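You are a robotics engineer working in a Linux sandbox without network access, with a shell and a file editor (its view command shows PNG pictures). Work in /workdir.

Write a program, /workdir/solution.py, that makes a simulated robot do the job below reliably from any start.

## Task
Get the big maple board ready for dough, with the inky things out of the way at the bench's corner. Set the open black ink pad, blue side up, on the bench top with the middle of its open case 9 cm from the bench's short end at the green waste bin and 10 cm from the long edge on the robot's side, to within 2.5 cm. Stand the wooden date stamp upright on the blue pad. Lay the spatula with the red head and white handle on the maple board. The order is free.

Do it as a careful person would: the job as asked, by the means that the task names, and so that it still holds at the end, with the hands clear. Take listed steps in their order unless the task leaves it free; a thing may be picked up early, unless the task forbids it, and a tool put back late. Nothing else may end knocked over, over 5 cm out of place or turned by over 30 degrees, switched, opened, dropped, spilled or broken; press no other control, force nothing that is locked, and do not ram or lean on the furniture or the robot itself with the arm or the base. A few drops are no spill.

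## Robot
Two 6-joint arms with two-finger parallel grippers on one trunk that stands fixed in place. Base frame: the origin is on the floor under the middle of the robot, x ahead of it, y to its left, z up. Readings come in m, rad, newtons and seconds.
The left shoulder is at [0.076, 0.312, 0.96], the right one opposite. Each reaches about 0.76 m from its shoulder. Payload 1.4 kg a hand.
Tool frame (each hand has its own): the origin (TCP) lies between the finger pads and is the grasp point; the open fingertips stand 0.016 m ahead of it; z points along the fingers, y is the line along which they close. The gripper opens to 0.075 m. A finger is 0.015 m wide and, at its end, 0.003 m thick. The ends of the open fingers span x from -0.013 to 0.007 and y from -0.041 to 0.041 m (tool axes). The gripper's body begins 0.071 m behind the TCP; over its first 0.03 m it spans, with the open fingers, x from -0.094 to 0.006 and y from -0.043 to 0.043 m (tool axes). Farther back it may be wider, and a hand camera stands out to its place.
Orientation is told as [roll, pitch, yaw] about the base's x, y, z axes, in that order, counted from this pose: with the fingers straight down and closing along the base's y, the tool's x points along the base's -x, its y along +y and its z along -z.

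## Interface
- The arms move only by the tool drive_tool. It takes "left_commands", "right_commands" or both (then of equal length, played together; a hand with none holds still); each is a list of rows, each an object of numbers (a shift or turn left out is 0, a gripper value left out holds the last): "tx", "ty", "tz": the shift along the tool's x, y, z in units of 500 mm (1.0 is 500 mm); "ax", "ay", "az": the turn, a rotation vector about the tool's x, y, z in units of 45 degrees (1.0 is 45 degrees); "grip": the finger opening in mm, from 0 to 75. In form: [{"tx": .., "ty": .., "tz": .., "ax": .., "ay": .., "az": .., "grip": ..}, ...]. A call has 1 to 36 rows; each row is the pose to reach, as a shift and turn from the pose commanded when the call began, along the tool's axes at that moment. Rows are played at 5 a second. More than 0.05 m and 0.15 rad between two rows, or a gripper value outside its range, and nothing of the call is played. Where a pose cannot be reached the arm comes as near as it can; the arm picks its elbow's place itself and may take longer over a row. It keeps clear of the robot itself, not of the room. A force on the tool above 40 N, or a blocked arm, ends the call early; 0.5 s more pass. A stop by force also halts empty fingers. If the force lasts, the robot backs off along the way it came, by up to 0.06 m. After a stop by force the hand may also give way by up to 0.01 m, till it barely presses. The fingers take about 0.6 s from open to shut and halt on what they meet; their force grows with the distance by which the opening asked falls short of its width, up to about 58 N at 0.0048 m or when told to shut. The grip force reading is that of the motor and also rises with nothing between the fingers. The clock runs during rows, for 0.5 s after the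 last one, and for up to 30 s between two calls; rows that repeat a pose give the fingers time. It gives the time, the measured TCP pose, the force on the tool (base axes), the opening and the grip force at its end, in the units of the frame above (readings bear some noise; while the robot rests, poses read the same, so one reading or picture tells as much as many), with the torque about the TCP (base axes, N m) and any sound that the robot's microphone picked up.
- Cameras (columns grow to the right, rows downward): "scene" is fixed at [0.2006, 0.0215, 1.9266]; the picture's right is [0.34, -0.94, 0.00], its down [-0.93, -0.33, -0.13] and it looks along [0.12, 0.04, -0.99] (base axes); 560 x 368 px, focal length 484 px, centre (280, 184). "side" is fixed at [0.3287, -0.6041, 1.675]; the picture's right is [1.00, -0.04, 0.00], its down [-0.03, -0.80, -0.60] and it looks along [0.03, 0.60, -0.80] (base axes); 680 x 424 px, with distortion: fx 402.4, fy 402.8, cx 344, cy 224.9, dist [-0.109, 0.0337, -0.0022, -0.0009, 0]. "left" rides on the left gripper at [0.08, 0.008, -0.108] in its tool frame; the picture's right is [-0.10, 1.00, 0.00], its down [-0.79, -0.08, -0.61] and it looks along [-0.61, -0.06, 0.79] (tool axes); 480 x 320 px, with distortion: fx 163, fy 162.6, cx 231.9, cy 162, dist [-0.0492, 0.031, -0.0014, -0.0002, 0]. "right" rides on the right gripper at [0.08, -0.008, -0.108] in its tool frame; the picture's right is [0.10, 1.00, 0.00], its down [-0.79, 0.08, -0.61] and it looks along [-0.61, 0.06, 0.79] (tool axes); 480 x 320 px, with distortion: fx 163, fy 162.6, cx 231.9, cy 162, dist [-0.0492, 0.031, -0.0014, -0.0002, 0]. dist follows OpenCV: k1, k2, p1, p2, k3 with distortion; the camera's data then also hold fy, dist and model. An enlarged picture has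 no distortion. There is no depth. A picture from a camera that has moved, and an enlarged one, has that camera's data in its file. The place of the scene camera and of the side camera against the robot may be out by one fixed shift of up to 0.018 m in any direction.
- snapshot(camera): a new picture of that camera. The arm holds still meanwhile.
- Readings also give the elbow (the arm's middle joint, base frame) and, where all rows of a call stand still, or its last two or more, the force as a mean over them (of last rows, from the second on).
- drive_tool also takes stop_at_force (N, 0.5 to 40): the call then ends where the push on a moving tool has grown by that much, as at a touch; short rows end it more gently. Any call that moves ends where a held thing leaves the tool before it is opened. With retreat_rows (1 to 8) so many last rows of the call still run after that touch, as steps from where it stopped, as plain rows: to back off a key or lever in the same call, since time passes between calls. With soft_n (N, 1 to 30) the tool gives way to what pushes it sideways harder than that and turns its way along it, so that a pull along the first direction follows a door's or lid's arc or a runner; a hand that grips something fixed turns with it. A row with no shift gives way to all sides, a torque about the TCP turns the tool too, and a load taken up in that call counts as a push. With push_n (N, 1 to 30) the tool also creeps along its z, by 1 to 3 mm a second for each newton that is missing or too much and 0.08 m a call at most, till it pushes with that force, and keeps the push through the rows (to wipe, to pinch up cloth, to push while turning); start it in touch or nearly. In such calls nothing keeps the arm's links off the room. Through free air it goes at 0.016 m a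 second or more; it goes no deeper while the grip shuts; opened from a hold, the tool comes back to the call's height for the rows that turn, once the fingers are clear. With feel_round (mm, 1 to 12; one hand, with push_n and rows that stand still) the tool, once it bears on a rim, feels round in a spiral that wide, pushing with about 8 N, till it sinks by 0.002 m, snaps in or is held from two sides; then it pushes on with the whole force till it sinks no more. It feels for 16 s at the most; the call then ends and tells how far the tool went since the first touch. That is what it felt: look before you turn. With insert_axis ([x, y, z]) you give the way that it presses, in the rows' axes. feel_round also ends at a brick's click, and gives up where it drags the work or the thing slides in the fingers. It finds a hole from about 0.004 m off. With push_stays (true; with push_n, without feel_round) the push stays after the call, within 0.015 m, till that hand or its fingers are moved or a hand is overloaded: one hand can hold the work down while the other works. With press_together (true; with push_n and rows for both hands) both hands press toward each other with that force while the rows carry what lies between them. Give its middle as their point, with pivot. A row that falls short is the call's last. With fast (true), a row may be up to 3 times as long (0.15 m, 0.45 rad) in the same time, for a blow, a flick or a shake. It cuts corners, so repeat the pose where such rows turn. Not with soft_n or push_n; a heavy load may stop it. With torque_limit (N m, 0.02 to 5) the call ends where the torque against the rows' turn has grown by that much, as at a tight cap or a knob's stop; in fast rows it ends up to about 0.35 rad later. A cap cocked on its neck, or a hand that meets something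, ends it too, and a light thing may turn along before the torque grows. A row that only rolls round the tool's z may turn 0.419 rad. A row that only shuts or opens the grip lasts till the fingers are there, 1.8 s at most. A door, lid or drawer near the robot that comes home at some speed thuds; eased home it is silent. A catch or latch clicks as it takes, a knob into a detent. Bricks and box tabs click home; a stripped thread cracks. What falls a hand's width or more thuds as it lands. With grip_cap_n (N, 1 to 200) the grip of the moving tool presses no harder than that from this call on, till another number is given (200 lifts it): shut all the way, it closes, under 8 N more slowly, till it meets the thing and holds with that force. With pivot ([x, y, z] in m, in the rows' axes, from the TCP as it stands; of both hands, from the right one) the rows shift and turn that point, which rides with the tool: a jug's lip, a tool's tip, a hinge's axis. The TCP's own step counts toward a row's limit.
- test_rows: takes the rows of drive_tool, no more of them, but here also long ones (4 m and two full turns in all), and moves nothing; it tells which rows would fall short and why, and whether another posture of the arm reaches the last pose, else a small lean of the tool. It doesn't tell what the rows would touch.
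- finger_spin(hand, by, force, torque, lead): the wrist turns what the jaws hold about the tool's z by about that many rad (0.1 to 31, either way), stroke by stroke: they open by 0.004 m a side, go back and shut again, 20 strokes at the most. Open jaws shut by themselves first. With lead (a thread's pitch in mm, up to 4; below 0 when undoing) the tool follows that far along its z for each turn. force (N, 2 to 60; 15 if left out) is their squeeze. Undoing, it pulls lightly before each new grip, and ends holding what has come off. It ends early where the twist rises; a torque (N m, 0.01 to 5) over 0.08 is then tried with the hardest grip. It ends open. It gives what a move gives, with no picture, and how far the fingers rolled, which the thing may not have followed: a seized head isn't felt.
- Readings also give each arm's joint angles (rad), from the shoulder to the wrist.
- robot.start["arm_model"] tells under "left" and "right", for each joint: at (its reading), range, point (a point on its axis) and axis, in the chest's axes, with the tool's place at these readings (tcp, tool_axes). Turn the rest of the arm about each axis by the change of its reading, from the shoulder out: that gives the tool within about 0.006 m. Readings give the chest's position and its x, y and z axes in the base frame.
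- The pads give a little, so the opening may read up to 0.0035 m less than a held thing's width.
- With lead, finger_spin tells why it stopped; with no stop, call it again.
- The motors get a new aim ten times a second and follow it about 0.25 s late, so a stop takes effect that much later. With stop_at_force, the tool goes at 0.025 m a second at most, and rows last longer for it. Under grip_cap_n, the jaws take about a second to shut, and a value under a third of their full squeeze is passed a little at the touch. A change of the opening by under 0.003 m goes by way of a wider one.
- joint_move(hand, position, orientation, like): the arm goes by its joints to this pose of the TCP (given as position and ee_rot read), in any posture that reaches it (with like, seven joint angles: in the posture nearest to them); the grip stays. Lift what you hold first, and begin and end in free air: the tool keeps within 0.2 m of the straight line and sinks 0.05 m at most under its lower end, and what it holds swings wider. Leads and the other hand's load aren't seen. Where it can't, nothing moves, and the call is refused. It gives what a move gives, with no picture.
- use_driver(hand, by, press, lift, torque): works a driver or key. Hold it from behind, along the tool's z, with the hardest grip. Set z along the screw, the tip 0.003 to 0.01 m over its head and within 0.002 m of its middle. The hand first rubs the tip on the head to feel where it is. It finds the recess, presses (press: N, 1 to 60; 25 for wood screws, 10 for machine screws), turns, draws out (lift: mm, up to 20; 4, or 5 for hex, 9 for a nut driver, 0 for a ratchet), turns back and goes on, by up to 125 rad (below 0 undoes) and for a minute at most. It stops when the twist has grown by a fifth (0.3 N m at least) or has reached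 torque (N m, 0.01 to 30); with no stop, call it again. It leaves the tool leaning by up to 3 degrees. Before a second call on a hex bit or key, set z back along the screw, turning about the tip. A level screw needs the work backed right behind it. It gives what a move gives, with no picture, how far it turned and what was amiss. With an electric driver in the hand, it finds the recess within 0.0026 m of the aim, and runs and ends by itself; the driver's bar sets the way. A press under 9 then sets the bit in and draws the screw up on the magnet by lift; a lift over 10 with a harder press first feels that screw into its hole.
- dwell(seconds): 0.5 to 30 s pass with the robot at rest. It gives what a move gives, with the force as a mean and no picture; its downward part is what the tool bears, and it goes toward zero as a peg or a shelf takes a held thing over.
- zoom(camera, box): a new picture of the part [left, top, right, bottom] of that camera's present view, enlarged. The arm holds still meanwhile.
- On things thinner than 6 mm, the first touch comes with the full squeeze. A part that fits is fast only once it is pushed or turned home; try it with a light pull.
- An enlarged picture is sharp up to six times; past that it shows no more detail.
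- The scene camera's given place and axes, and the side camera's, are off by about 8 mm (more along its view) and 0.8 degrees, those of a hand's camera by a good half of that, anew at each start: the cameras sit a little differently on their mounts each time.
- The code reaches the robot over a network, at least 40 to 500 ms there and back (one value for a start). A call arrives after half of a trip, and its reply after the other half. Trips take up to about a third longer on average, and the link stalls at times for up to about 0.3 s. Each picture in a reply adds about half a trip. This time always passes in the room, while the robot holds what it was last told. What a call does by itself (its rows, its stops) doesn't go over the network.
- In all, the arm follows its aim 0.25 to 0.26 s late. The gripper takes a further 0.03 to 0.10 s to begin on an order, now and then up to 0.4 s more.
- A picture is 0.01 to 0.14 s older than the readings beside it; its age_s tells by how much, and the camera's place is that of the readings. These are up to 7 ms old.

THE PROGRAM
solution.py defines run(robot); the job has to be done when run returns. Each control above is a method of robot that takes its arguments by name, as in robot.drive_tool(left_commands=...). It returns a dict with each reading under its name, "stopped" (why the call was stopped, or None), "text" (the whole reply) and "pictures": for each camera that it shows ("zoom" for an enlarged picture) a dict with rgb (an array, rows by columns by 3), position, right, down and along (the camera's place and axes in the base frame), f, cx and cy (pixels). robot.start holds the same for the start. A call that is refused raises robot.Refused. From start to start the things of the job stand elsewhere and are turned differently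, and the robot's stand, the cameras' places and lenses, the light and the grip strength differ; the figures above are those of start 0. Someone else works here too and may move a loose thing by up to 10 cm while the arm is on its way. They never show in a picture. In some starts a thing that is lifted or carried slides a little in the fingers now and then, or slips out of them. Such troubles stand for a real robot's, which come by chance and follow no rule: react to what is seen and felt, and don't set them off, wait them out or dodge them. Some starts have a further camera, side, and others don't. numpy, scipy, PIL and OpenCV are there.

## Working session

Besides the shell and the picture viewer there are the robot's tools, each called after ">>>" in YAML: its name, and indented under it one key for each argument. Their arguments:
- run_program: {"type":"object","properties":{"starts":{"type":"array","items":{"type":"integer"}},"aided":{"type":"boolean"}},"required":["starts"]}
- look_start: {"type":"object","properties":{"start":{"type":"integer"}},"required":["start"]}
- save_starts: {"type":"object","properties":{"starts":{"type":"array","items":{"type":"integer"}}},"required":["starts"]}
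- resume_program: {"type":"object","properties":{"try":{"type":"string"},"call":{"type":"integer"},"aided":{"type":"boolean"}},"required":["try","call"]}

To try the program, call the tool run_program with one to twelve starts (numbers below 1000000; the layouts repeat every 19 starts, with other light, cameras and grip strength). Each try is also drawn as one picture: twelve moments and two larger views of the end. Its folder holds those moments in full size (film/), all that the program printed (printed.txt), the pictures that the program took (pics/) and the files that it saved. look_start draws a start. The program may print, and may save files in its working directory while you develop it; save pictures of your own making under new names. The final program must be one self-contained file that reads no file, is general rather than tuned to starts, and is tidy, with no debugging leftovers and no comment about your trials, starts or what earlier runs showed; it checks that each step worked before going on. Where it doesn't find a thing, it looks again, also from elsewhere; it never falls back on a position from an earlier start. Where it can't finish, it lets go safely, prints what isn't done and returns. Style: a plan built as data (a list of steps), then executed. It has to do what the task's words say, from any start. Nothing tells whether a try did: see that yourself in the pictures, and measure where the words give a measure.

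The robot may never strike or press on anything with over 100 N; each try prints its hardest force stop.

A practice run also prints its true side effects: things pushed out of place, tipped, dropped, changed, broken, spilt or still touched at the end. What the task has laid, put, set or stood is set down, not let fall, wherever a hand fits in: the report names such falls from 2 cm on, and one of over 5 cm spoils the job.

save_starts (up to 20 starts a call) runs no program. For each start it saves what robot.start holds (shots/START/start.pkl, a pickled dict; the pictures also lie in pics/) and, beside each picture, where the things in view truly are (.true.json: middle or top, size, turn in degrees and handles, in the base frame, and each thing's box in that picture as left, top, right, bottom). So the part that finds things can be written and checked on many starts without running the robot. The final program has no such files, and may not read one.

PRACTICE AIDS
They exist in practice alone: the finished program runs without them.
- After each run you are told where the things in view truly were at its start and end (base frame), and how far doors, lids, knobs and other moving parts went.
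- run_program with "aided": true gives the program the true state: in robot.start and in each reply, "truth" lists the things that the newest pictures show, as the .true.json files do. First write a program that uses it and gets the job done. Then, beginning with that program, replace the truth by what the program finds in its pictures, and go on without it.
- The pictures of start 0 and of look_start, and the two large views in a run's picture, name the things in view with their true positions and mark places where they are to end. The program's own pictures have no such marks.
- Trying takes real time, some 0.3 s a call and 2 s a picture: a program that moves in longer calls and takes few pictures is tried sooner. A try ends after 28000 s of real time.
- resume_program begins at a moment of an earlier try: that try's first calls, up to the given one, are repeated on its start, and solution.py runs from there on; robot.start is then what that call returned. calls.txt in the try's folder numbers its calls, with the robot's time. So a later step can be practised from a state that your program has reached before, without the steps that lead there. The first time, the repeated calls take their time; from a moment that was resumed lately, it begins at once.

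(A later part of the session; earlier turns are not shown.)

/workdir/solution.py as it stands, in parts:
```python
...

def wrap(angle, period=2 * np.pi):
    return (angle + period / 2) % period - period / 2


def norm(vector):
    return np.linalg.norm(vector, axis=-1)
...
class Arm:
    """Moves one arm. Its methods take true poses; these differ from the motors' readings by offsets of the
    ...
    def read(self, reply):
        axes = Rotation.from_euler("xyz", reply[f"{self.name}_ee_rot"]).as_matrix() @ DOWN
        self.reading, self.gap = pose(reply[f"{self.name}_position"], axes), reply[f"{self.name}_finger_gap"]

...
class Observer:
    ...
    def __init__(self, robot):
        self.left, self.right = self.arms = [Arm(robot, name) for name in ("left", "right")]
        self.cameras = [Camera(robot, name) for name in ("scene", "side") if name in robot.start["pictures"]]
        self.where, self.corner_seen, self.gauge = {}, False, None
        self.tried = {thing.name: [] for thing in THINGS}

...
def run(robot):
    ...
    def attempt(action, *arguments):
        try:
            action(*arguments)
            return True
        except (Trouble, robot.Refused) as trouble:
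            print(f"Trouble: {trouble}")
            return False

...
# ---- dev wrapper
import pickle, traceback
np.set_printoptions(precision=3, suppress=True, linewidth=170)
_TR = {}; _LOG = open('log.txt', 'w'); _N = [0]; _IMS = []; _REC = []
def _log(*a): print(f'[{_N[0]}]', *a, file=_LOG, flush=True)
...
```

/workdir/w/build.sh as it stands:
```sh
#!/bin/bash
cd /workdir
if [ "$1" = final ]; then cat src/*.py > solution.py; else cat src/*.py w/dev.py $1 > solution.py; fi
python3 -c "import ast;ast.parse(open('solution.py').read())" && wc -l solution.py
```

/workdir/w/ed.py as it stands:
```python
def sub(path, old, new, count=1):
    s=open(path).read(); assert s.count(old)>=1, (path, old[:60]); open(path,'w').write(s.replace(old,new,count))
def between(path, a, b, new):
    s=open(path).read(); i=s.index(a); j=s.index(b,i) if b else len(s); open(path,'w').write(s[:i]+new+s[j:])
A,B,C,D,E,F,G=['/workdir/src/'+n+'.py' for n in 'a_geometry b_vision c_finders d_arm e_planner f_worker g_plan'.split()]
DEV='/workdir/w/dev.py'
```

>>> run_program:
  starts: [124,127,130,144,145,146,147,148]
  aided: true

```text
start 124: the program ran to its end; ended at 621 s after 416 calls; force stops 0; side effects: none; picture: runs/022_start124/film.png
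truly, at the start (base frame, m): ink pad middle [0.484, 0.035, 0.918], turned 90.0 degrees; maple bench middle [0.719, 1.07, 0.44], turned 90.0 degrees; date stamp middle [0.628, 0.056, 0.949], turned -109.0 degrees; ink pad top [0.52, 0.035, 0.924], turned 90.0 degrees; red spatula middle [0.366, 0.17, 0.884], turned -85.0 degrees; maple board top [0.534, 0.179, 0.91], turned 90.0 degrees; maple board middle [0.554, 0.149, 0.895], turned 90.0 degrees; proofing basket middle [0.563, 0.55, 0.913], turned 80.0 degrees; proofing basket middle [0.563, 0.55, 0.932], turned 80.0 degrees; proofing basket middle [0.563, 0.55, 0.952], turned 80.0 degrees; proofing basket middle [0.563, 0.551, 0.971], turned 80.0 degrees
truly, at the end (base frame, m): ink pad middle [0.443, -0.212, 0.888], turned 92.0 degrees; maple bench middle [0.719, 1.07, 0.44], turned 90.0 degrees; date stamp middle [0.478, -0.211, 0.933], turned -87.0 degrees; ink pad top [0.479, -0.21, 0.894], turned 92.0 degrees; red spatula middle [0.523, 0.208, 0.914], turned -86.0 degrees; maple board top [0.534, 0.179, 0.91], turned 90.0 degrees
Trouble: test drop
All done.

start 127: the program ran to its end; ended at 622 s after 420 calls; force stops 0; side effects: none; picture: runs/022_start127/film.png
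truly, at the start (base frame, m): ink pad middle [0.547, -0.141, 0.918], turned 90.0 degrees; maple bench middle [0.769, 0.92, 0.44], turned 90.0 degrees; date stamp middle [0.673, -0.08, 0.949], turned 70.0 degrees; ink pad top [0.583, -0.141, 0.924], turned 90.0 degrees; red spatula middle [0.415, 0.255, 0.884], turned 85.0 degrees; maple board top [0.584, 0.029, 0.91], turned 90.0 degrees; proofing basket middle [0.613, 0.4, 0.913], turned 80.0 degrees; proofing basket middle [0.613, 0.4, 0.932], turned 80.0 degrees; proofing basket middle [0.613, 0.4, 0.952], turned 80.0 degrees; proofing basket middle [0.613, 0.401, 0.971], turned 80.0 degrees; maple board middle [0.604, -0.001, 0.895], turned 90.0 degrees; measuring jug middle [0.5, 0.69, 0.952], turned 110.0 degrees
truly, at the end (base frame, m): ink pad middle [0.492, -0.364, 0.888], turned 92.0 degrees; maple bench middle [0.769, 0.92, 0.44], turned 90.0 degrees; date stamp middle [0.527, -0.365, 0.933], turned -87.0 degrees; ink pad top [0.527, -0.363, 0.894], turned 92.0 degrees; red spatula middle [0.514, 0.098, 0.914], turned 86.0 degrees; maple board top [0.584, 0.029, 0.91], turned 90.0 degrees
Trouble: test drop
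All done.

start 130: the program ran to its end; ended at 637 s after 435 calls; force stops 0; side effects: none; picture: runs/022_start130/film.png
truly, at the start (base frame, m): ink pad middle [0.467, 0.082, 0.918], turned 90.0 degrees; maple bench middle [0.719, 1.07, 0.44], turned 90.0 degrees; date stamp middle [0.636, -0.032, 0.949], turned -128.0 degrees; ink pad top [0.503, 0.082, 0.924], turned 90.0 degrees; red spatula middle [0.37, 0.097, 0.884], turned -90.0 degrees; maple board top [0.534, 0.179, 0.91], turned 90.0 degrees; maple board middle [0.554, 0.149, 0.895], turned 90.0 degrees; proofing basket middle [0.563, 0.55, 0.913], turned 80.0 degrees; proofing basket middle [0.563, 0.55, 0.932], turned 80.0 degrees; proofing basket middle [0.563, 0.55, 0.952], turned 80.0 degrees; proofing basket middle [0.563, 0.551, 0.971], turned 80.0 degrees
truly, at the end (base frame, m): ink pad middle [0.442, -0.211, 0.888], turned 90.0 degrees; maple bench middle [0.719, 1.07, 0.44], turned 90.0 degrees; date stamp middle [0.477, -0.21, 0.933], turned -89.0 degrees; ink pad top [0.478, -0.211, 0.894], turned 90.0 degrees; red spatula middle [0.494, 0.199, 0.914], turned -87.0 degrees; maple board top [0.534, 0.179, 0.91], turned 90.0 degrees
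Trouble: test drop
Trouble: the left arm stopped: stopped in row 10 (left hand): the held thing left the tool; the commanded pose is now the measured one
Trouble: the spatula is no longer in the hand
All done.

start 144: the program ran to its end; ended at 661 s after 424 calls; force stops 0; side effects: none; picture: runs/022_start144/film.png
truly, at the start (base frame, m): ink pad middle [0.568, 0.005, 0.918], turned 90.0 degrees; maple bench middle [0.719, 1.12, 0.44], turned 90.0 degrees; date stamp middle [0.607, 0.127, 0.949], turned -133.0 degrees; ink pad top [0.604, 0.005, 0.924], turned 90.0 degrees; red spatula middle [0.37, 0.147, 0.884], turned -90.0 degrees; maple board top [0.534, 0.229, 0.91], turned 90.0 degrees; maple board middle [0.554, 0.199, 0.895], turned 90.0 degrees; proofing basket middle [0.563, 0.6, 0.913], turned 80.0 degrees; proofing basket middle [0.563, 0.6, 0.932], turned 80.0 degrees; proofing basket middle [0.563, 0.6, 0.952], turned 80.0 degrees; proofing basket middle [0.563, 0.601, 0.971], turned 80.0 degrees; small white loaf middle [0.742, -0.048, 0.924]
truly, at the end (base frame, m): ink pad middle [0.446, -0.159, 0.888], turned 90.0 degrees; maple bench middle [0.719, 1.12, 0.44], turned 90.0 degrees; date stamp middle [0.48, -0.16, 0.933], turned -89.0 degrees; ink pad top [0.482, -0.159, 0.894], turned 90.0 degrees; red spatula middle [0.493, 0.249, 0.914], turned -90.0 degrees; maple board top [0.534, 0.229, 0.91], turned 90.0 degrees
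Trouble: test drop
Trouble: the left hand does not see the fallen stamp
All done.

start 145: the program ran to its end; ended at 584 s after 359 calls; force stops 0; side effects: none; picture: runs/022_start145/film.png
truly, at the start (base frame, m): ink pad middle [0.473, 0.004, 0.918], turned 90.0 degrees; maple bench middle [0.719, 1.12, 0.44], turned 90.0 degrees; date stamp middle [0.643, 0.112, 0.949], turned 21.0 degrees; ink pad top [0.509, 0.004, 0.924], turned 90.0 degrees; red spatula middle [0.37, 0.147, 0.884], turned -90.0 degrees; maple board top [0.534, 0.229, 0.91], turned 90.0 degrees; maple board middle [0.554, 0.199, 0.895], turned 90.0 degrees; proofing basket middle [0.563, 0.6, 0.913], turned 80.0 degrees; proofing basket middle [0.563, 0.6, 0.932], turned 80.0 degrees; proofing basket middle [0.563, 0.6, 0.952], turned 80.0 degrees; proofing basket middle [0.563, 0.601, 0.971], turned 80.0 degrees; small white loaf middle [0.742, -0.048, 0.924]
truly, at the end (base frame, m): ink pad middle [0.443, -0.156, 0.888], turned 91.0 degrees; maple bench middle [0.719, 1.12, 0.44], turned 90.0 degrees; date stamp middle [0.476, -0.157, 0.933], turned -86.0 degrees; ink pad top [0.479, -0.155, 0.894], turned 91.0 degrees; red spatula middle [0.523, 0.256, 0.914], turned -90.0 degrees; maple board top [0.534, 0.229, 0.91], turned 90.0 degrees
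Trouble: test drop
All done.

start 146: the program ran to its end; ended at 587 s after 389 calls; force stops 0; side effects: none; picture: runs/022_start146/film.png
truly, at the start (base frame, m): ink pad middle [0.547, -0.141, 0.918], turned 90.0 degrees; maple bench middle [0.769, 0.92, 0.44], turned 90.0 degrees; date stamp middle [0.673, -0.08, 0.949], turned 70.0 degrees; ink pad top [0.583, -0.141, 0.924], turned 90.0 degrees; red spatula middle [0.415, 0.255, 0.884], turned 85.0 degrees; maple board top [0.584, 0.029, 0.91], turned 90.0 degrees; proofing basket middle [0.613, 0.4, 0.913], turned 80.0 degrees; proofing basket middle [0.613, 0.4, 0.932], turned 80.0 degrees; proofing basket middle [0.613, 0.4, 0.952], turned 80.0 degrees; proofing basket middle [0.613, 0.401, 0.971], turned 80.0 degrees; maple board middle [0.604, -0.001, 0.895], turned 90.0 degrees; measuring jug middle [0.5, 0.69, 0.952], turned 110.0 degrees
truly, at the end (base frame, m): ink pad middle [0.493, -0.367, 0.888], turned 89.0 degrees; maple bench middle [0.769, 0.92, 0.44], turned 90.0 degrees; date stamp middle [0.527, -0.37, 0.933], turned 89.0 degrees; ink pad top [0.529, -0.368, 0.894], turned 89.0 degrees; red spatula middle [0.519, 0.095, 0.914], turned 85.0 degrees; maple board top [0.584, 0.029, 0.91], turned 90.0 degrees
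Trouble: test drop
All done.

start 147: the program ran to its end; ended at 590 s after 405 calls; force stops 0; side effects: none; picture: runs/022_start147/film.png
truly, at the start (base frame, m): ink pad middle [0.521, 0.077, 0.918], turned 90.0 degrees; maple bench middle [0.719, 1.07, 0.44], turned 90.0 degrees; date stamp middle [0.654, 0.033, 0.949], turned -177.0 degrees; ink pad top [0.557, 0.077, 0.924], turned 90.0 degrees; red spatula middle [0.354, 0.045, 0.884], turned -90.0 degrees; maple board top [0.534, 0.179, 0.91], turned 90.0 degrees; maple board middle [0.554, 0.149, 0.895], turned 90.0 degrees; proofing basket middle [0.563, 0.55, 0.913], turned 80.0 degrees; proofing basket middle [0.563, 0.55, 0.932], turned 80.0 degrees; proofing basket middle [0.563, 0.55, 0.952], turned 80.0 degrees; proofing basket middle [0.563, 0.551, 0.971], turned 80.0 degrees
truly, at the end (base frame, m): ink pad middle [0.442, -0.216, 0.888], turned 94.0 degrees; maple bench middle [0.719, 1.07, 0.44], turned 90.0 degrees; date stamp middle [0.476, -0.214, 0.933], turned 93.0 degrees; ink pad top [0.478, -0.214, 0.894], turned 94.0 degrees; red spatula middle [0.495, 0.214, 0.914], turned -89.0 degrees; maple board top [0.534, 0.179, 0.91], turned 90.0 degrees
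Trouble: test drop
All done.

start 148: the program ran to its end; ended at 648 s after 410 calls; force stops 0; side effects: none; picture: runs/022_start148/film.png
truly, at the start (base frame, m): ink pad middle [0.464, -0.004, 0.918], turned 90.0 degrees; maple bench middle [0.719, 1.02, 0.44], turned 90.0 degrees; date stamp middle [0.627, 0.019, 0.949], turned 7.0 degrees; ink pad top [0.5, -0.004, 0.924], turned 90.0 degrees; red spatula middle [0.37, 0.047, 0.884], turned -90.0 degrees; maple board top [0.534, 0.129, 0.91], turned 90.0 degrees; maple board middle [0.554, 0.099, 0.895], turned 90.0 degrees; proofing basket middle [0.563, 0.5, 0.913], turned 80.0 degrees; proofing basket middle [0.563, 0.5, 0.932], turned 80.0 degrees; proofing basket middle [0.563, 0.5, 0.952], turned 80.0 degrees; proofing basket middle [0.563, 0.501, 0.971], turned 80.0 degrees
truly, at the end (base frame, m): ink pad middle [0.443, -0.268, 0.888], turned 92.0 degrees; maple bench middle [0.719, 1.02, 0.44], turned 90.0 degrees; date stamp middle [0.478, -0.267, 0.933], turned -87.0 degrees; ink pad top [0.479, -0.266, 0.894], turned 92.0 degrees; red spatula middle [0.501, 0.123, 0.914], turned -90.0 degrees; maple board top [0.534, 0.129, 0.91], turned 90.0 degrees
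Trouble: test drop
Trouble: the right arm stopped: stopped in row 7 (right hand): the held thing left the tool; the commanded pose is now the measured one
Trouble: the ink pad is no longer in the hand
Trouble: the ink pad is no longer in the hand
Trouble: the ink pad is no longer in the hand
All done.
```

```bash
cd /workdir && python3 - <<'E'
import sys; sys.path.insert(0,'w')
from ed import *
sub(G,'except (Trouble, robot.Refused) as trouble:','except (Trouble, robot.Refused, np.linalg.LinAlgError, cv2.error) as trouble:')
E
w/build.sh final; cp -r src bak/src_022; python3 -m pyflakes solution.py 2>&1 | head; awk 'length>120{print FNR}' solution.py; python3 - <<'E'
import ast,re,collections
s=open('/workdir/solution.py').read(); t=ast.parse(s)
names=[n.name for n in ast.walk(t) if isinstance(n,(ast.FunctionDef,ast.ClassDef))]+[x.id for n in t.body if isinstance(n,ast.Assign) for g in n.targets for x in ast.walk(g) if isinstance(x,ast.Name)]
names+=[n.attr for n in ast.walk(t) if isinstance(n,ast.Attribute) and isinstance(n.ctx,ast.Store)]
loads=collections.Counter([n.id for n in ast.walk(t) if isinstance(n,ast.Name) and isinstance(n.ctx,ast.Load)]+[n.attr for n in ast.walk(t) if isinstance(n,ast.Attribute) and isinstance(n.ctx,ast.Load)])
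print('unused',[n for n in set(names) if not loads[n]])
E
grep -n -i -E "truth|open\(|pickle|imwrite|trial|start [0-9]|debug|print" solution.py
```

```text
1376 solution.py
python3.13: No module named pyflakes
unused ['wrap', '__init__', 'left', 'run']
1350:def still_open(where):
1362:            print(f"Trouble: {trouble}")
1367:        steps = [step for step in still_open(worker.where)
1375:    undone = [step.words for step in still_open(worker.where)]
1376:    print("Not done: " + "; ".join(undone) if undone else "All done.")
```

```bash
cd /workdir && python3 - <<'E'
import sys; sys.path.insert(0,'w')
from ed import *
sub(A,'''def wrap(angle, period=2 * np.pi):
    return (angle + period / 2) % period - period / 2


''','')
sub(DEV,'import pickle, traceback\n','import pickle, traceback\ndef wrap(angle, period=2 * np.pi): return (angle + period / 2) % period - period / 2\n')
sub(F,'''        self.left, self.right = self.arms = [Arm(robot, name) for name in ("left", "right")]
''','''        self.right = Arm(robot, "right")
        self.arms = [Arm(robot, "left"), self.right]
''')
E
w/build.sh final; grep -n "wrap(" solution.py; cp -r src bak/src_023; cp solution.py bak/solution_023.py; tail -32 solution.py
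```

```text
1373 solution.py
    Step("lay the spatula on the maple board", RED_SPATULA, spatula_goals, spatula_is_laid),
]
ATTEMPTS = 6


def still_open(where):
    return [step for step in PLAN if not step.holds(where)]


def run(robot):
    worker, attempts = Worker(robot), {step.words: 0 for step in PLAN}

    def attempt(action, *arguments):
        try:
            action(*arguments)
            return True
        except (Trouble, robot.Refused, np.linalg.LinAlgError, cv2.error) as trouble:
            print(f"Trouble: {trouble}")
            return False

    ready = any(attempt(worker.get_ready) for _ in range(2))
    while ready and any(attempt(worker.survey) for _ in range(2)):
        steps = [step for step in still_open(worker.where)
                 if attempts[step.words] < ATTEMPTS and seen(worker.where, step.thing)]
        if not steps:
            break
        attempts[steps[0].words] += 1
        if not attempt(worker.transfer, steps[0].thing, steps[0].goals):
            any(attempt(way_out) for way_out in (worker.put_back, worker.let_go, worker.let_go))
    attempt(worker.clear_hands)
    undone = [step.words for step in still_open(worker.where)]
    print("Not done: " + "; ".join(undone) if undone else "All done.")
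```

>>> run_program:
  starts: [200,201,202,203,204,205,206,207,208,209,210,211]

```text
start 200: the program ran to its end; ended at 246 s after 159 calls; force stops 0; side effects: none; picture: runs/023_start200/film.png
truly, at the start (base frame, m): ink pad middle [0.484, 0.035, 0.918], turned 90.0 degrees; maple bench middle [0.719, 1.07, 0.44], turned 90.0 degrees; date stamp middle [0.628, 0.056, 0.949], turned -109.0 degrees; ink pad top [0.52, 0.035, 0.924], turned 90.0 degrees; red spatula middle [0.366, 0.17, 0.884], turned -85.0 degrees; maple board top [0.534, 0.179, 0.91], turned 90.0 degrees; maple board middle [0.554, 0.149, 0.895], turned 90.0 degrees; proofing basket middle [0.563, 0.55, 0.913], turned 80.0 degrees; proofing basket middle [0.563, 0.55, 0.932], turned 80.0 degrees; proofing basket middle [0.563, 0.55, 0.952], turned 80.0 degrees; proofing basket middle [0.563, 0.551, 0.971], turned 80.0 degrees
truly, at the end (base frame, m): ink pad middle [0.435, -0.207, 0.888], turned 91.0 degrees; maple bench middle [0.719, 1.07, 0.44], turned 90.0 degrees; date stamp middle [0.472, -0.205, 0.933], turned -88.0 degrees; ink pad top [0.471, -0.206, 0.894], turned 91.0 degrees; red spatula middle [0.524, 0.198, 0.914], turned -86.0 degrees; maple board top [0.534, 0.179, 0.91], turned 90.0 degrees
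All done.

start 201: the program ran to its end; ended at 247 s after 175 calls; force stops 0; side effects: none; picture: runs/023_start201/film.png
truly, at the start (base frame, m): ink pad middle [0.568, 0.005, 0.918], turned 90.0 degrees; maple bench middle [0.719, 1.12, 0.44], turned 90.0 degrees; date stamp middle [0.607, 0.127, 0.949], turned -133.0 degrees; ink pad top [0.604, 0.005, 0.924], turned 90.0 degrees; red spatula middle [0.37, 0.147, 0.884], turned -90.0 degrees; maple board top [0.534, 0.229, 0.91], turned 90.0 degrees; maple board middle [0.554, 0.199, 0.895], turned 90.0 degrees; proofing basket middle [0.563, 0.6, 0.913], turned 80.0 degrees; proofing basket middle [0.563, 0.6, 0.932], turned 80.0 degrees; proofing basket middle [0.563, 0.6, 0.952], turned 80.0 degrees; proofing basket middle [0.563, 0.601, 0.971], turned 80.0 degrees; small white loaf middle [0.742, -0.048, 0.924]
truly, at the end (base frame, m): ink pad middle [0.437, -0.159, 0.888], turned 91.0 degrees; maple bench middle [0.719, 1.12, 0.44], turned 90.0 degrees; date stamp middle [0.472, -0.159, 0.933], turned -88.0 degrees; ink pad top [0.473, -0.158, 0.894], turned 91.0 degrees; red spatula middle [0.497, 0.248, 0.914], turned -91.0 degrees; maple board top [0.534, 0.229, 0.91], turned 90.0 degrees
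Trouble: the left arm stopped: stopped in row 14 (left hand): the held thing left the tool; the commanded pose is now the measured one
Trouble: the ink pad is no longer in the hand
All done.

start 202: the program ran to its end; ended at 236 s after 158 calls; force stops 0; side effects: none; picture: runs/023_start202/film.png
truly, at the start (base frame, m): ink pad middle [0.473, 0.004, 0.918], turned 90.0 degrees; maple bench middle [0.719, 1.12, 0.44], turned 90.0 degrees; date stamp middle [0.643, 0.112, 0.949], turned 21.0 degrees; ink pad top [0.509, 0.004, 0.924], turned 90.0 degrees; red spatula middle [0.37, 0.147, 0.884], turned -90.0 degrees; maple board top [0.534, 0.229, 0.91], turned 90.0 degrees; maple board middle [0.554, 0.199, 0.895], turned 90.0 degrees; proofing basket middle [0.563, 0.6, 0.913], turned 80.0 degrees; proofing basket middle [0.563, 0.6, 0.932], turned 80.0 degrees; proofing basket middle [0.563, 0.6, 0.952], turned 80.0 degrees; proofing basket middle [0.563, 0.601, 0.971], turned 80.0 degrees; small white loaf middle [0.742, -0.048, 0.924]
truly, at the end (base frame, m): ink pad middle [0.437, -0.156, 0.888], turned 89.0 degrees; maple bench middle [0.719, 1.12, 0.44], turned 90.0 degrees; date stamp middle [0.471, -0.155, 0.933], turned -90.0 degrees; ink pad top [0.473, -0.157, 0.894], turned 89.0 degrees; red spatula middle [0.526, 0.25, 0.914], turned -90.0 degrees; maple board top [0.534, 0.229, 0.91], turned 90.0 degrees
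All done.

start 203: the program ran to its end; ended at 261 s after 149 calls; force stops 0; side effects: none; picture: runs/023_start203/film.png
truly, at the start (base frame, m): ink pad middle [0.547, -0.141, 0.918], turned 90.0 degrees; maple bench middle [0.769, 0.92, 0.44], turned 90.0 degrees; date stamp middle [0.673, -0.08, 0.949], turned 70.0 degrees; ink pad top [0.583, -0.141, 0.924], turned 90.0 degrees; red spatula middle [0.415, 0.255, 0.884], turned 85.0 degrees; maple board top [0.584, 0.029, 0.91], turned 90.0 degrees; proofing basket middle [0.613, 0.4, 0.913], turned 80.0 degrees; proofing basket middle [0.613, 0.4, 0.932], turned 80.0 degrees; proofing basket middle [0.613, 0.4, 0.952], turned 80.0 degrees; proofing basket middle [0.613, 0.401, 0.971], turned 80.0 degrees; maple board middle [0.604, -0.001, 0.895], turned 90.0 degrees; measuring jug middle [0.5, 0.69, 0.952], turned 110.0 degrees
truly, at the end (base frame, m): ink pad middle [0.488, -0.356, 0.888], turned 91.0 degrees; maple bench middle [0.769, 0.92, 0.44], turned 90.0 degrees; date stamp middle [0.521, -0.361, 0.933], turned 93.0 degrees; ink pad top [0.524, -0.355, 0.894], turned 91.0 degrees; red spatula middle [0.511, 0.095, 0.914], turned 85.0 degrees; maple board top [0.584, 0.029, 0.91], turned 90.0 degrees
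All done.

start 204: the program ran to its end; ended at 283 s after 162 calls; force stops 0; side effects: none; picture: runs/023_start204/film.png
truly, at the start (base frame, m): ink pad middle [0.521, 0.077, 0.918], turned 90.0 degrees; maple bench middle [0.719, 1.07, 0.44], turned 90.0 degrees; date stamp middle [0.654, 0.033, 0.949], turned -177.0 degrees; ink pad top [0.557, 0.077, 0.924], turned 90.0 degrees; red spatula middle [0.354, 0.045, 0.884], turned -90.0 degrees; maple board top [0.534, 0.179, 0.91], turned 90.0 degrees; maple board middle [0.554, 0.149, 0.895], turned 90.0 degrees; proofing basket middle [0.563, 0.55, 0.913], turned 80.0 degrees; proofing basket middle [0.563, 0.55, 0.932], turned 80.0 degrees; proofing basket middle [0.563, 0.55, 0.952], turned 80.0 degrees; proofing basket middle [0.563, 0.551, 0.971], turned 80.0 degrees
truly, at the end (base frame, m): ink pad middle [0.443, -0.208, 0.888], turned 91.0 degrees; maple bench middle [0.719, 1.07, 0.44], turned 90.0 degrees; date stamp middle [0.473, -0.207, 0.933], turned 103.0 degrees; ink pad top [0.479, -0.207, 0.894], turned 91.0 degrees; red spatula middle [0.5, 0.205, 0.914], turned -90.0 degrees; maple board top [0.534, 0.179, 0.91], turned 90.0 degrees
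All done.

start 205: the program ran to its end; ended at 238 s after 164 calls; force stops 0; side effects: none; picture: runs/023_start205/film.png
truly, at the start (base frame, m): ink pad middle [0.464, -0.004, 0.918], turned 90.0 degrees; maple bench middle [0.719, 1.02, 0.44], turned 90.0 degrees; date stamp middle [0.627, 0.019, 0.949], turned 7.0 degrees; ink pad top [0.5, -0.004, 0.924], turned 90.0 degrees; red spatula middle [0.37, 0.047, 0.884], turned -90.0 degrees; maple board top [0.534, 0.129, 0.91], turned 90.0 degrees; maple board middle [0.554, 0.099, 0.895], turned 90.0 degrees; proofing basket middle [0.563, 0.5, 0.913], turned 80.0 degrees; proofing basket middle [0.563, 0.5, 0.932], turned 80.0 degrees; proofing basket middle [0.563, 0.5, 0.952], turned 80.0 degrees; proofing basket middle [0.563, 0.501, 0.971], turned 80.0 degrees
truly, at the end (base frame, m): ink pad middle [0.436, -0.258, 0.888], turned 89.0 degrees; maple bench middle [0.719, 1.02, 0.44], turned 90.0 degrees; date stamp middle [0.468, -0.254, 0.933], turned -90.0 degrees; ink pad top [0.472, -0.258, 0.894], turned 89.0 degrees; red spatula middle [0.497, 0.155, 0.914], turned -90.0 degrees; maple board top [0.534, 0.129, 0.91], turned 90.0 degrees
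All done.

start 206: the program ran to its end; ended at 274 s after 186 calls; force stops 0; side effects: none; picture: runs/023_start206/film.png
truly, at the start (base frame, m): ink pad middle [0.467, 0.082, 0.918], turned 90.0 degrees; maple bench middle [0.719, 1.07, 0.44], turned 90.0 degrees; date stamp middle [0.636, -0.032, 0.949], turned -128.0 degrees; ink pad top [0.503, 0.082, 0.924], turned 90.0 degrees; red spatula middle [0.37, 0.097, 0.884], turned -90.0 degrees; maple board top [0.534, 0.179, 0.91], turned 90.0 degrees; maple board middle [0.554, 0.149, 0.895], turned 90.0 degrees; proofing basket middle [0.563, 0.55, 0.913], turned 80.0 degrees; proofing basket middle [0.563, 0.55, 0.932], turned 80.0 degrees; proofing basket middle [0.563, 0.55, 0.952], turned 80.0 degrees; proofing basket middle [0.563, 0.551, 0.971], turned 80.0 degrees
truly, at the end (base frame, m): ink pad middle [0.44, -0.208, 0.888], turned 89.0 degrees; maple bench middle [0.719, 1.07, 0.44], turned 90.0 degrees; date stamp middle [0.473, -0.211, 0.933], turned -92.0 degrees; ink pad top [0.476, -0.208, 0.894], turned 89.0 degrees; red spatula middle [0.493, 0.211, 0.914], turned -90.0 degrees; maple board top [0.534, 0.179, 0.91], turned 90.0 degrees
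Trouble: the right arm stopped: stopped in row 4 (right hand): the held thing left the tool; the commanded pose is now the measured one
Trouble: the date stamp is no longer in the hand
All done.

start 207: the program ran to its end; ended at 276 s after 183 calls; force stops 0; side effects: none; picture: runs/023_start207/film.png
truly, at the start (base frame, m): ink pad middle [0.487, 0.07, 0.918], turned 90.0 degrees; maple bench middle [0.719, 1.07, 0.44], turned 90.0 degrees; date stamp middle [0.614, -0.042, 0.949], turned -46.0 degrees; ink pad top [0.523, 0.07, 0.924], turned 90.0 degrees; red spatula middle [0.37, 0.097, 0.884], turned -90.0 degrees; maple board top [0.534, 0.179, 0.91], turned 90.0 degrees; maple board middle [0.554, 0.149, 0.895], turned 90.0 degrees; proofing basket middle [0.563, 0.55, 0.913], turned 80.0 degrees; proofing basket middle [0.563, 0.55, 0.932], turned 80.0 degrees; proofing basket middle [0.563, 0.55, 0.952], turned 80.0 degrees; proofing basket middle [0.563, 0.551, 0.971], turned 80.0 degrees
truly, at the end (base frame, m): ink pad middle [0.442, -0.21, 0.888], turned 92.0 degrees; maple bench middle [0.719, 1.07, 0.44], turned 90.0 degrees; date stamp middle [0.475, -0.207, 0.933], turned -91.0 degrees; ink pad top [0.478, -0.209, 0.894], turned 92.0 degrees; red spatula middle [0.496, 0.153, 0.914], turned -93.0 degrees; maple board top [0.534, 0.179, 0.91], turned 90.0 degrees
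Trouble: the spatula is no longer in the hand
Trouble: the spatula is no longer in the hand
All done.

start 208: the program ran to its end; ended at 220 s after 164 calls; force stops 0; side effects: none; picture: runs/023_start208/film.png
truly, at the start (base frame, m): ink pad middle [0.52, 0.016, 0.918], turned 90.0 degrees; maple bench middle [0.719, 1.07, 0.44], turned 90.0 degrees; date stamp middle [0.628, -0.016, 0.949], turned -91.0 degrees; ink pad top [0.556, 0.016, 0.924], turned 90.0 degrees; red spatula middle [0.37, 0.097, 0.884], turned -90.0 degrees; maple board top [0.534, 0.179, 0.91], turned 90.0 degrees; maple board middle [0.554, 0.149, 0.895], turned 90.0 degrees; proofing basket middle [0.563, 0.55, 0.913], turned 80.0 degrees; proofing basket middle [0.563, 0.55, 0.932], turned 80.0 degrees; proofing basket middle [0.563, 0.55, 0.952], turned 80.0 degrees; proofing basket middle [0.563, 0.551, 0.971], turned 80.0 degrees
truly, at the end (base frame, m): ink pad middle [0.445, -0.206, 0.888], turned 87.0 degrees; maple bench middle [0.719, 1.07, 0.44], turned 90.0 degrees; date stamp middle [0.477, -0.211, 0.933], turned -90.0 degrees; ink pad top [0.481, -0.208, 0.894], turned 87.0 degrees; red spatula middle [0.517, 0.204, 0.914], turned -90.0 degrees; maple board top [0.534, 0.179, 0.91], turned 90.0 degrees
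All done.

start 209: the program ran to its end; ended at 309 s after 209 calls; force stops 0; side effects: none; picture: runs/023_start209/film.png
truly, at the start (base frame, m): ink pad middle [0.534, -0.049, 0.918], turned 90.0 degrees; maple bench middle [0.669, 1.07, 0.44], turned 90.0 degrees; date stamp middle [0.502, 0.067, 0.949], turned 21.0 degrees; ink pad top [0.57, -0.049, 0.924], turned 90.0 degrees; red spatula middle [0.32, 0.097, 0.884], turned -90.0 degrees; maple board top [0.484, 0.179, 0.91], turned 90.0 degrees; proofing basket middle [0.513, 0.551, 0.971], turned 80.0 degrees; proofing basket middle [0.513, 0.55, 0.952], turned 80.0 degrees; proofing basket middle [0.513, 0.55, 0.932], turned 80.0 degrees; proofing basket middle [0.513, 0.55, 0.913], turned 80.0 degrees; measuring jug middle [0.4, 0.84, 0.952], turned 110.0 degrees; maple board middle [0.504, 0.149, 0.895], turned 90.0 degrees; small white loaf middle [0.692, -0.098, 0.924]
truly, at the end (base frame, m): ink pad middle [0.39, -0.209, 0.888], turned 88.0 degrees; maple bench middle [0.669, 1.07, 0.44], turned 90.0 degrees; date stamp middle [0.426, -0.208, 0.933], turned 86.0 degrees; ink pad top [0.426, -0.21, 0.894], turned 88.0 degrees; red spatula middle [0.473, 0.202, 0.914], turned -90.0 degrees; maple board top [0.484, 0.179, 0.91], turned 90.0 degrees
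Trouble: the left arm stopped: stopped in row 3 (left hand): the held thing left the tool; the commanded pose is now the measured one
Trouble: the spatula is no longer in the hand
Trouble: the spatula is no longer in the hand
Trouble: the spatula is no longer in the hand
All done.

start 210: the program ran to its end; ended at 233 s after 152 calls; force stops 0; side effects: none; picture: runs/023_start210/film.png
truly, at the start (base frame, m): ink pad middle [0.57, 0.006, 0.918], turned 90.0 degrees; maple bench middle [0.719, 1.12, 0.44], turned 90.0 degrees; date stamp middle [0.637, 0.117, 0.949], turned -30.0 degrees; ink pad top [0.606, 0.006, 0.924], turned 90.0 degrees; red spatula middle [0.37, 0.147, 0.884], turned -90.0 degrees; maple board top [0.534, 0.229, 0.91], turned 90.0 degrees; maple board middle [0.554, 0.199, 0.895], turned 90.0 degrees; proofing basket middle [0.563, 0.6, 0.913], turned 80.0 degrees; proofing basket middle [0.563, 0.6, 0.932], turned 80.0 degrees; proofing basket middle [0.563, 0.6, 0.952], turned 80.0 degrees; proofing basket middle [0.563, 0.601, 0.971], turned 80.0 degrees; small white loaf middle [0.742, -0.048, 0.924]
truly, at the end (base frame, m): ink pad middle [0.439, -0.154, 0.888], turned 90.0 degrees; maple bench middle [0.719, 1.12, 0.44], turned 90.0 degrees; date stamp middle [0.472, -0.156, 0.933], turned -90.0 degrees; ink pad top [0.475, -0.154, 0.894], turned 90.0 degrees; red spatula middle [0.499, 0.206, 0.914], turned -90.0 degrees; maple board top [0.534, 0.229, 0.91], turned 90.0 degrees
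All done.

start 211: the program ran to its end; ended at 221 s after 150 calls; force stops 0; side effects: none; picture: runs/023_start211/film.png
truly, at the start (base frame, m): ink pad middle [0.499, -0.021, 0.918], turned 90.0 degrees; maple bench middle [0.719, 1.02, 0.44], turned 90.0 degrees; date stamp middle [0.646, -0.037, 0.949], turned -69.0 degrees; ink pad top [0.535, -0.021, 0.924], turned 90.0 degrees; red spatula middle [0.37, 0.047, 0.884], turned -90.0 degrees; maple board top [0.534, 0.129, 0.91], turned 90.0 degrees; maple board middle [0.554, 0.099, 0.895], turned 90.0 degrees; proofing basket middle [0.563, 0.5, 0.913], turned 80.0 degrees; proofing basket middle [0.563, 0.5, 0.932], turned 80.0 degrees; proofing basket middle [0.563, 0.5, 0.952], turned 80.0 degrees; proofing basket middle [0.563, 0.501, 0.971], turned 80.0 degrees
truly, at the end (base frame, m): ink pad middle [0.439, -0.262, 0.888], turned 91.0 degrees; maple bench middle [0.719, 1.02, 0.44], turned 90.0 degrees; date stamp middle [0.477, -0.263, 0.933], turned -89.0 degrees; ink pad top [0.474, -0.261, 0.894], turned 91.0 degrees; red spatula middle [0.517, 0.155, 0.914], turned -91.0 degrees; maple board top [0.534, 0.129, 0.91], turned 90.0 degrees
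Trouble: the right arm stopped: stopped in row 2 (right hand): the held thing left the tool; the commanded pose is now the measured one
Trouble: the ink pad is no longer in the hand
All done.
```

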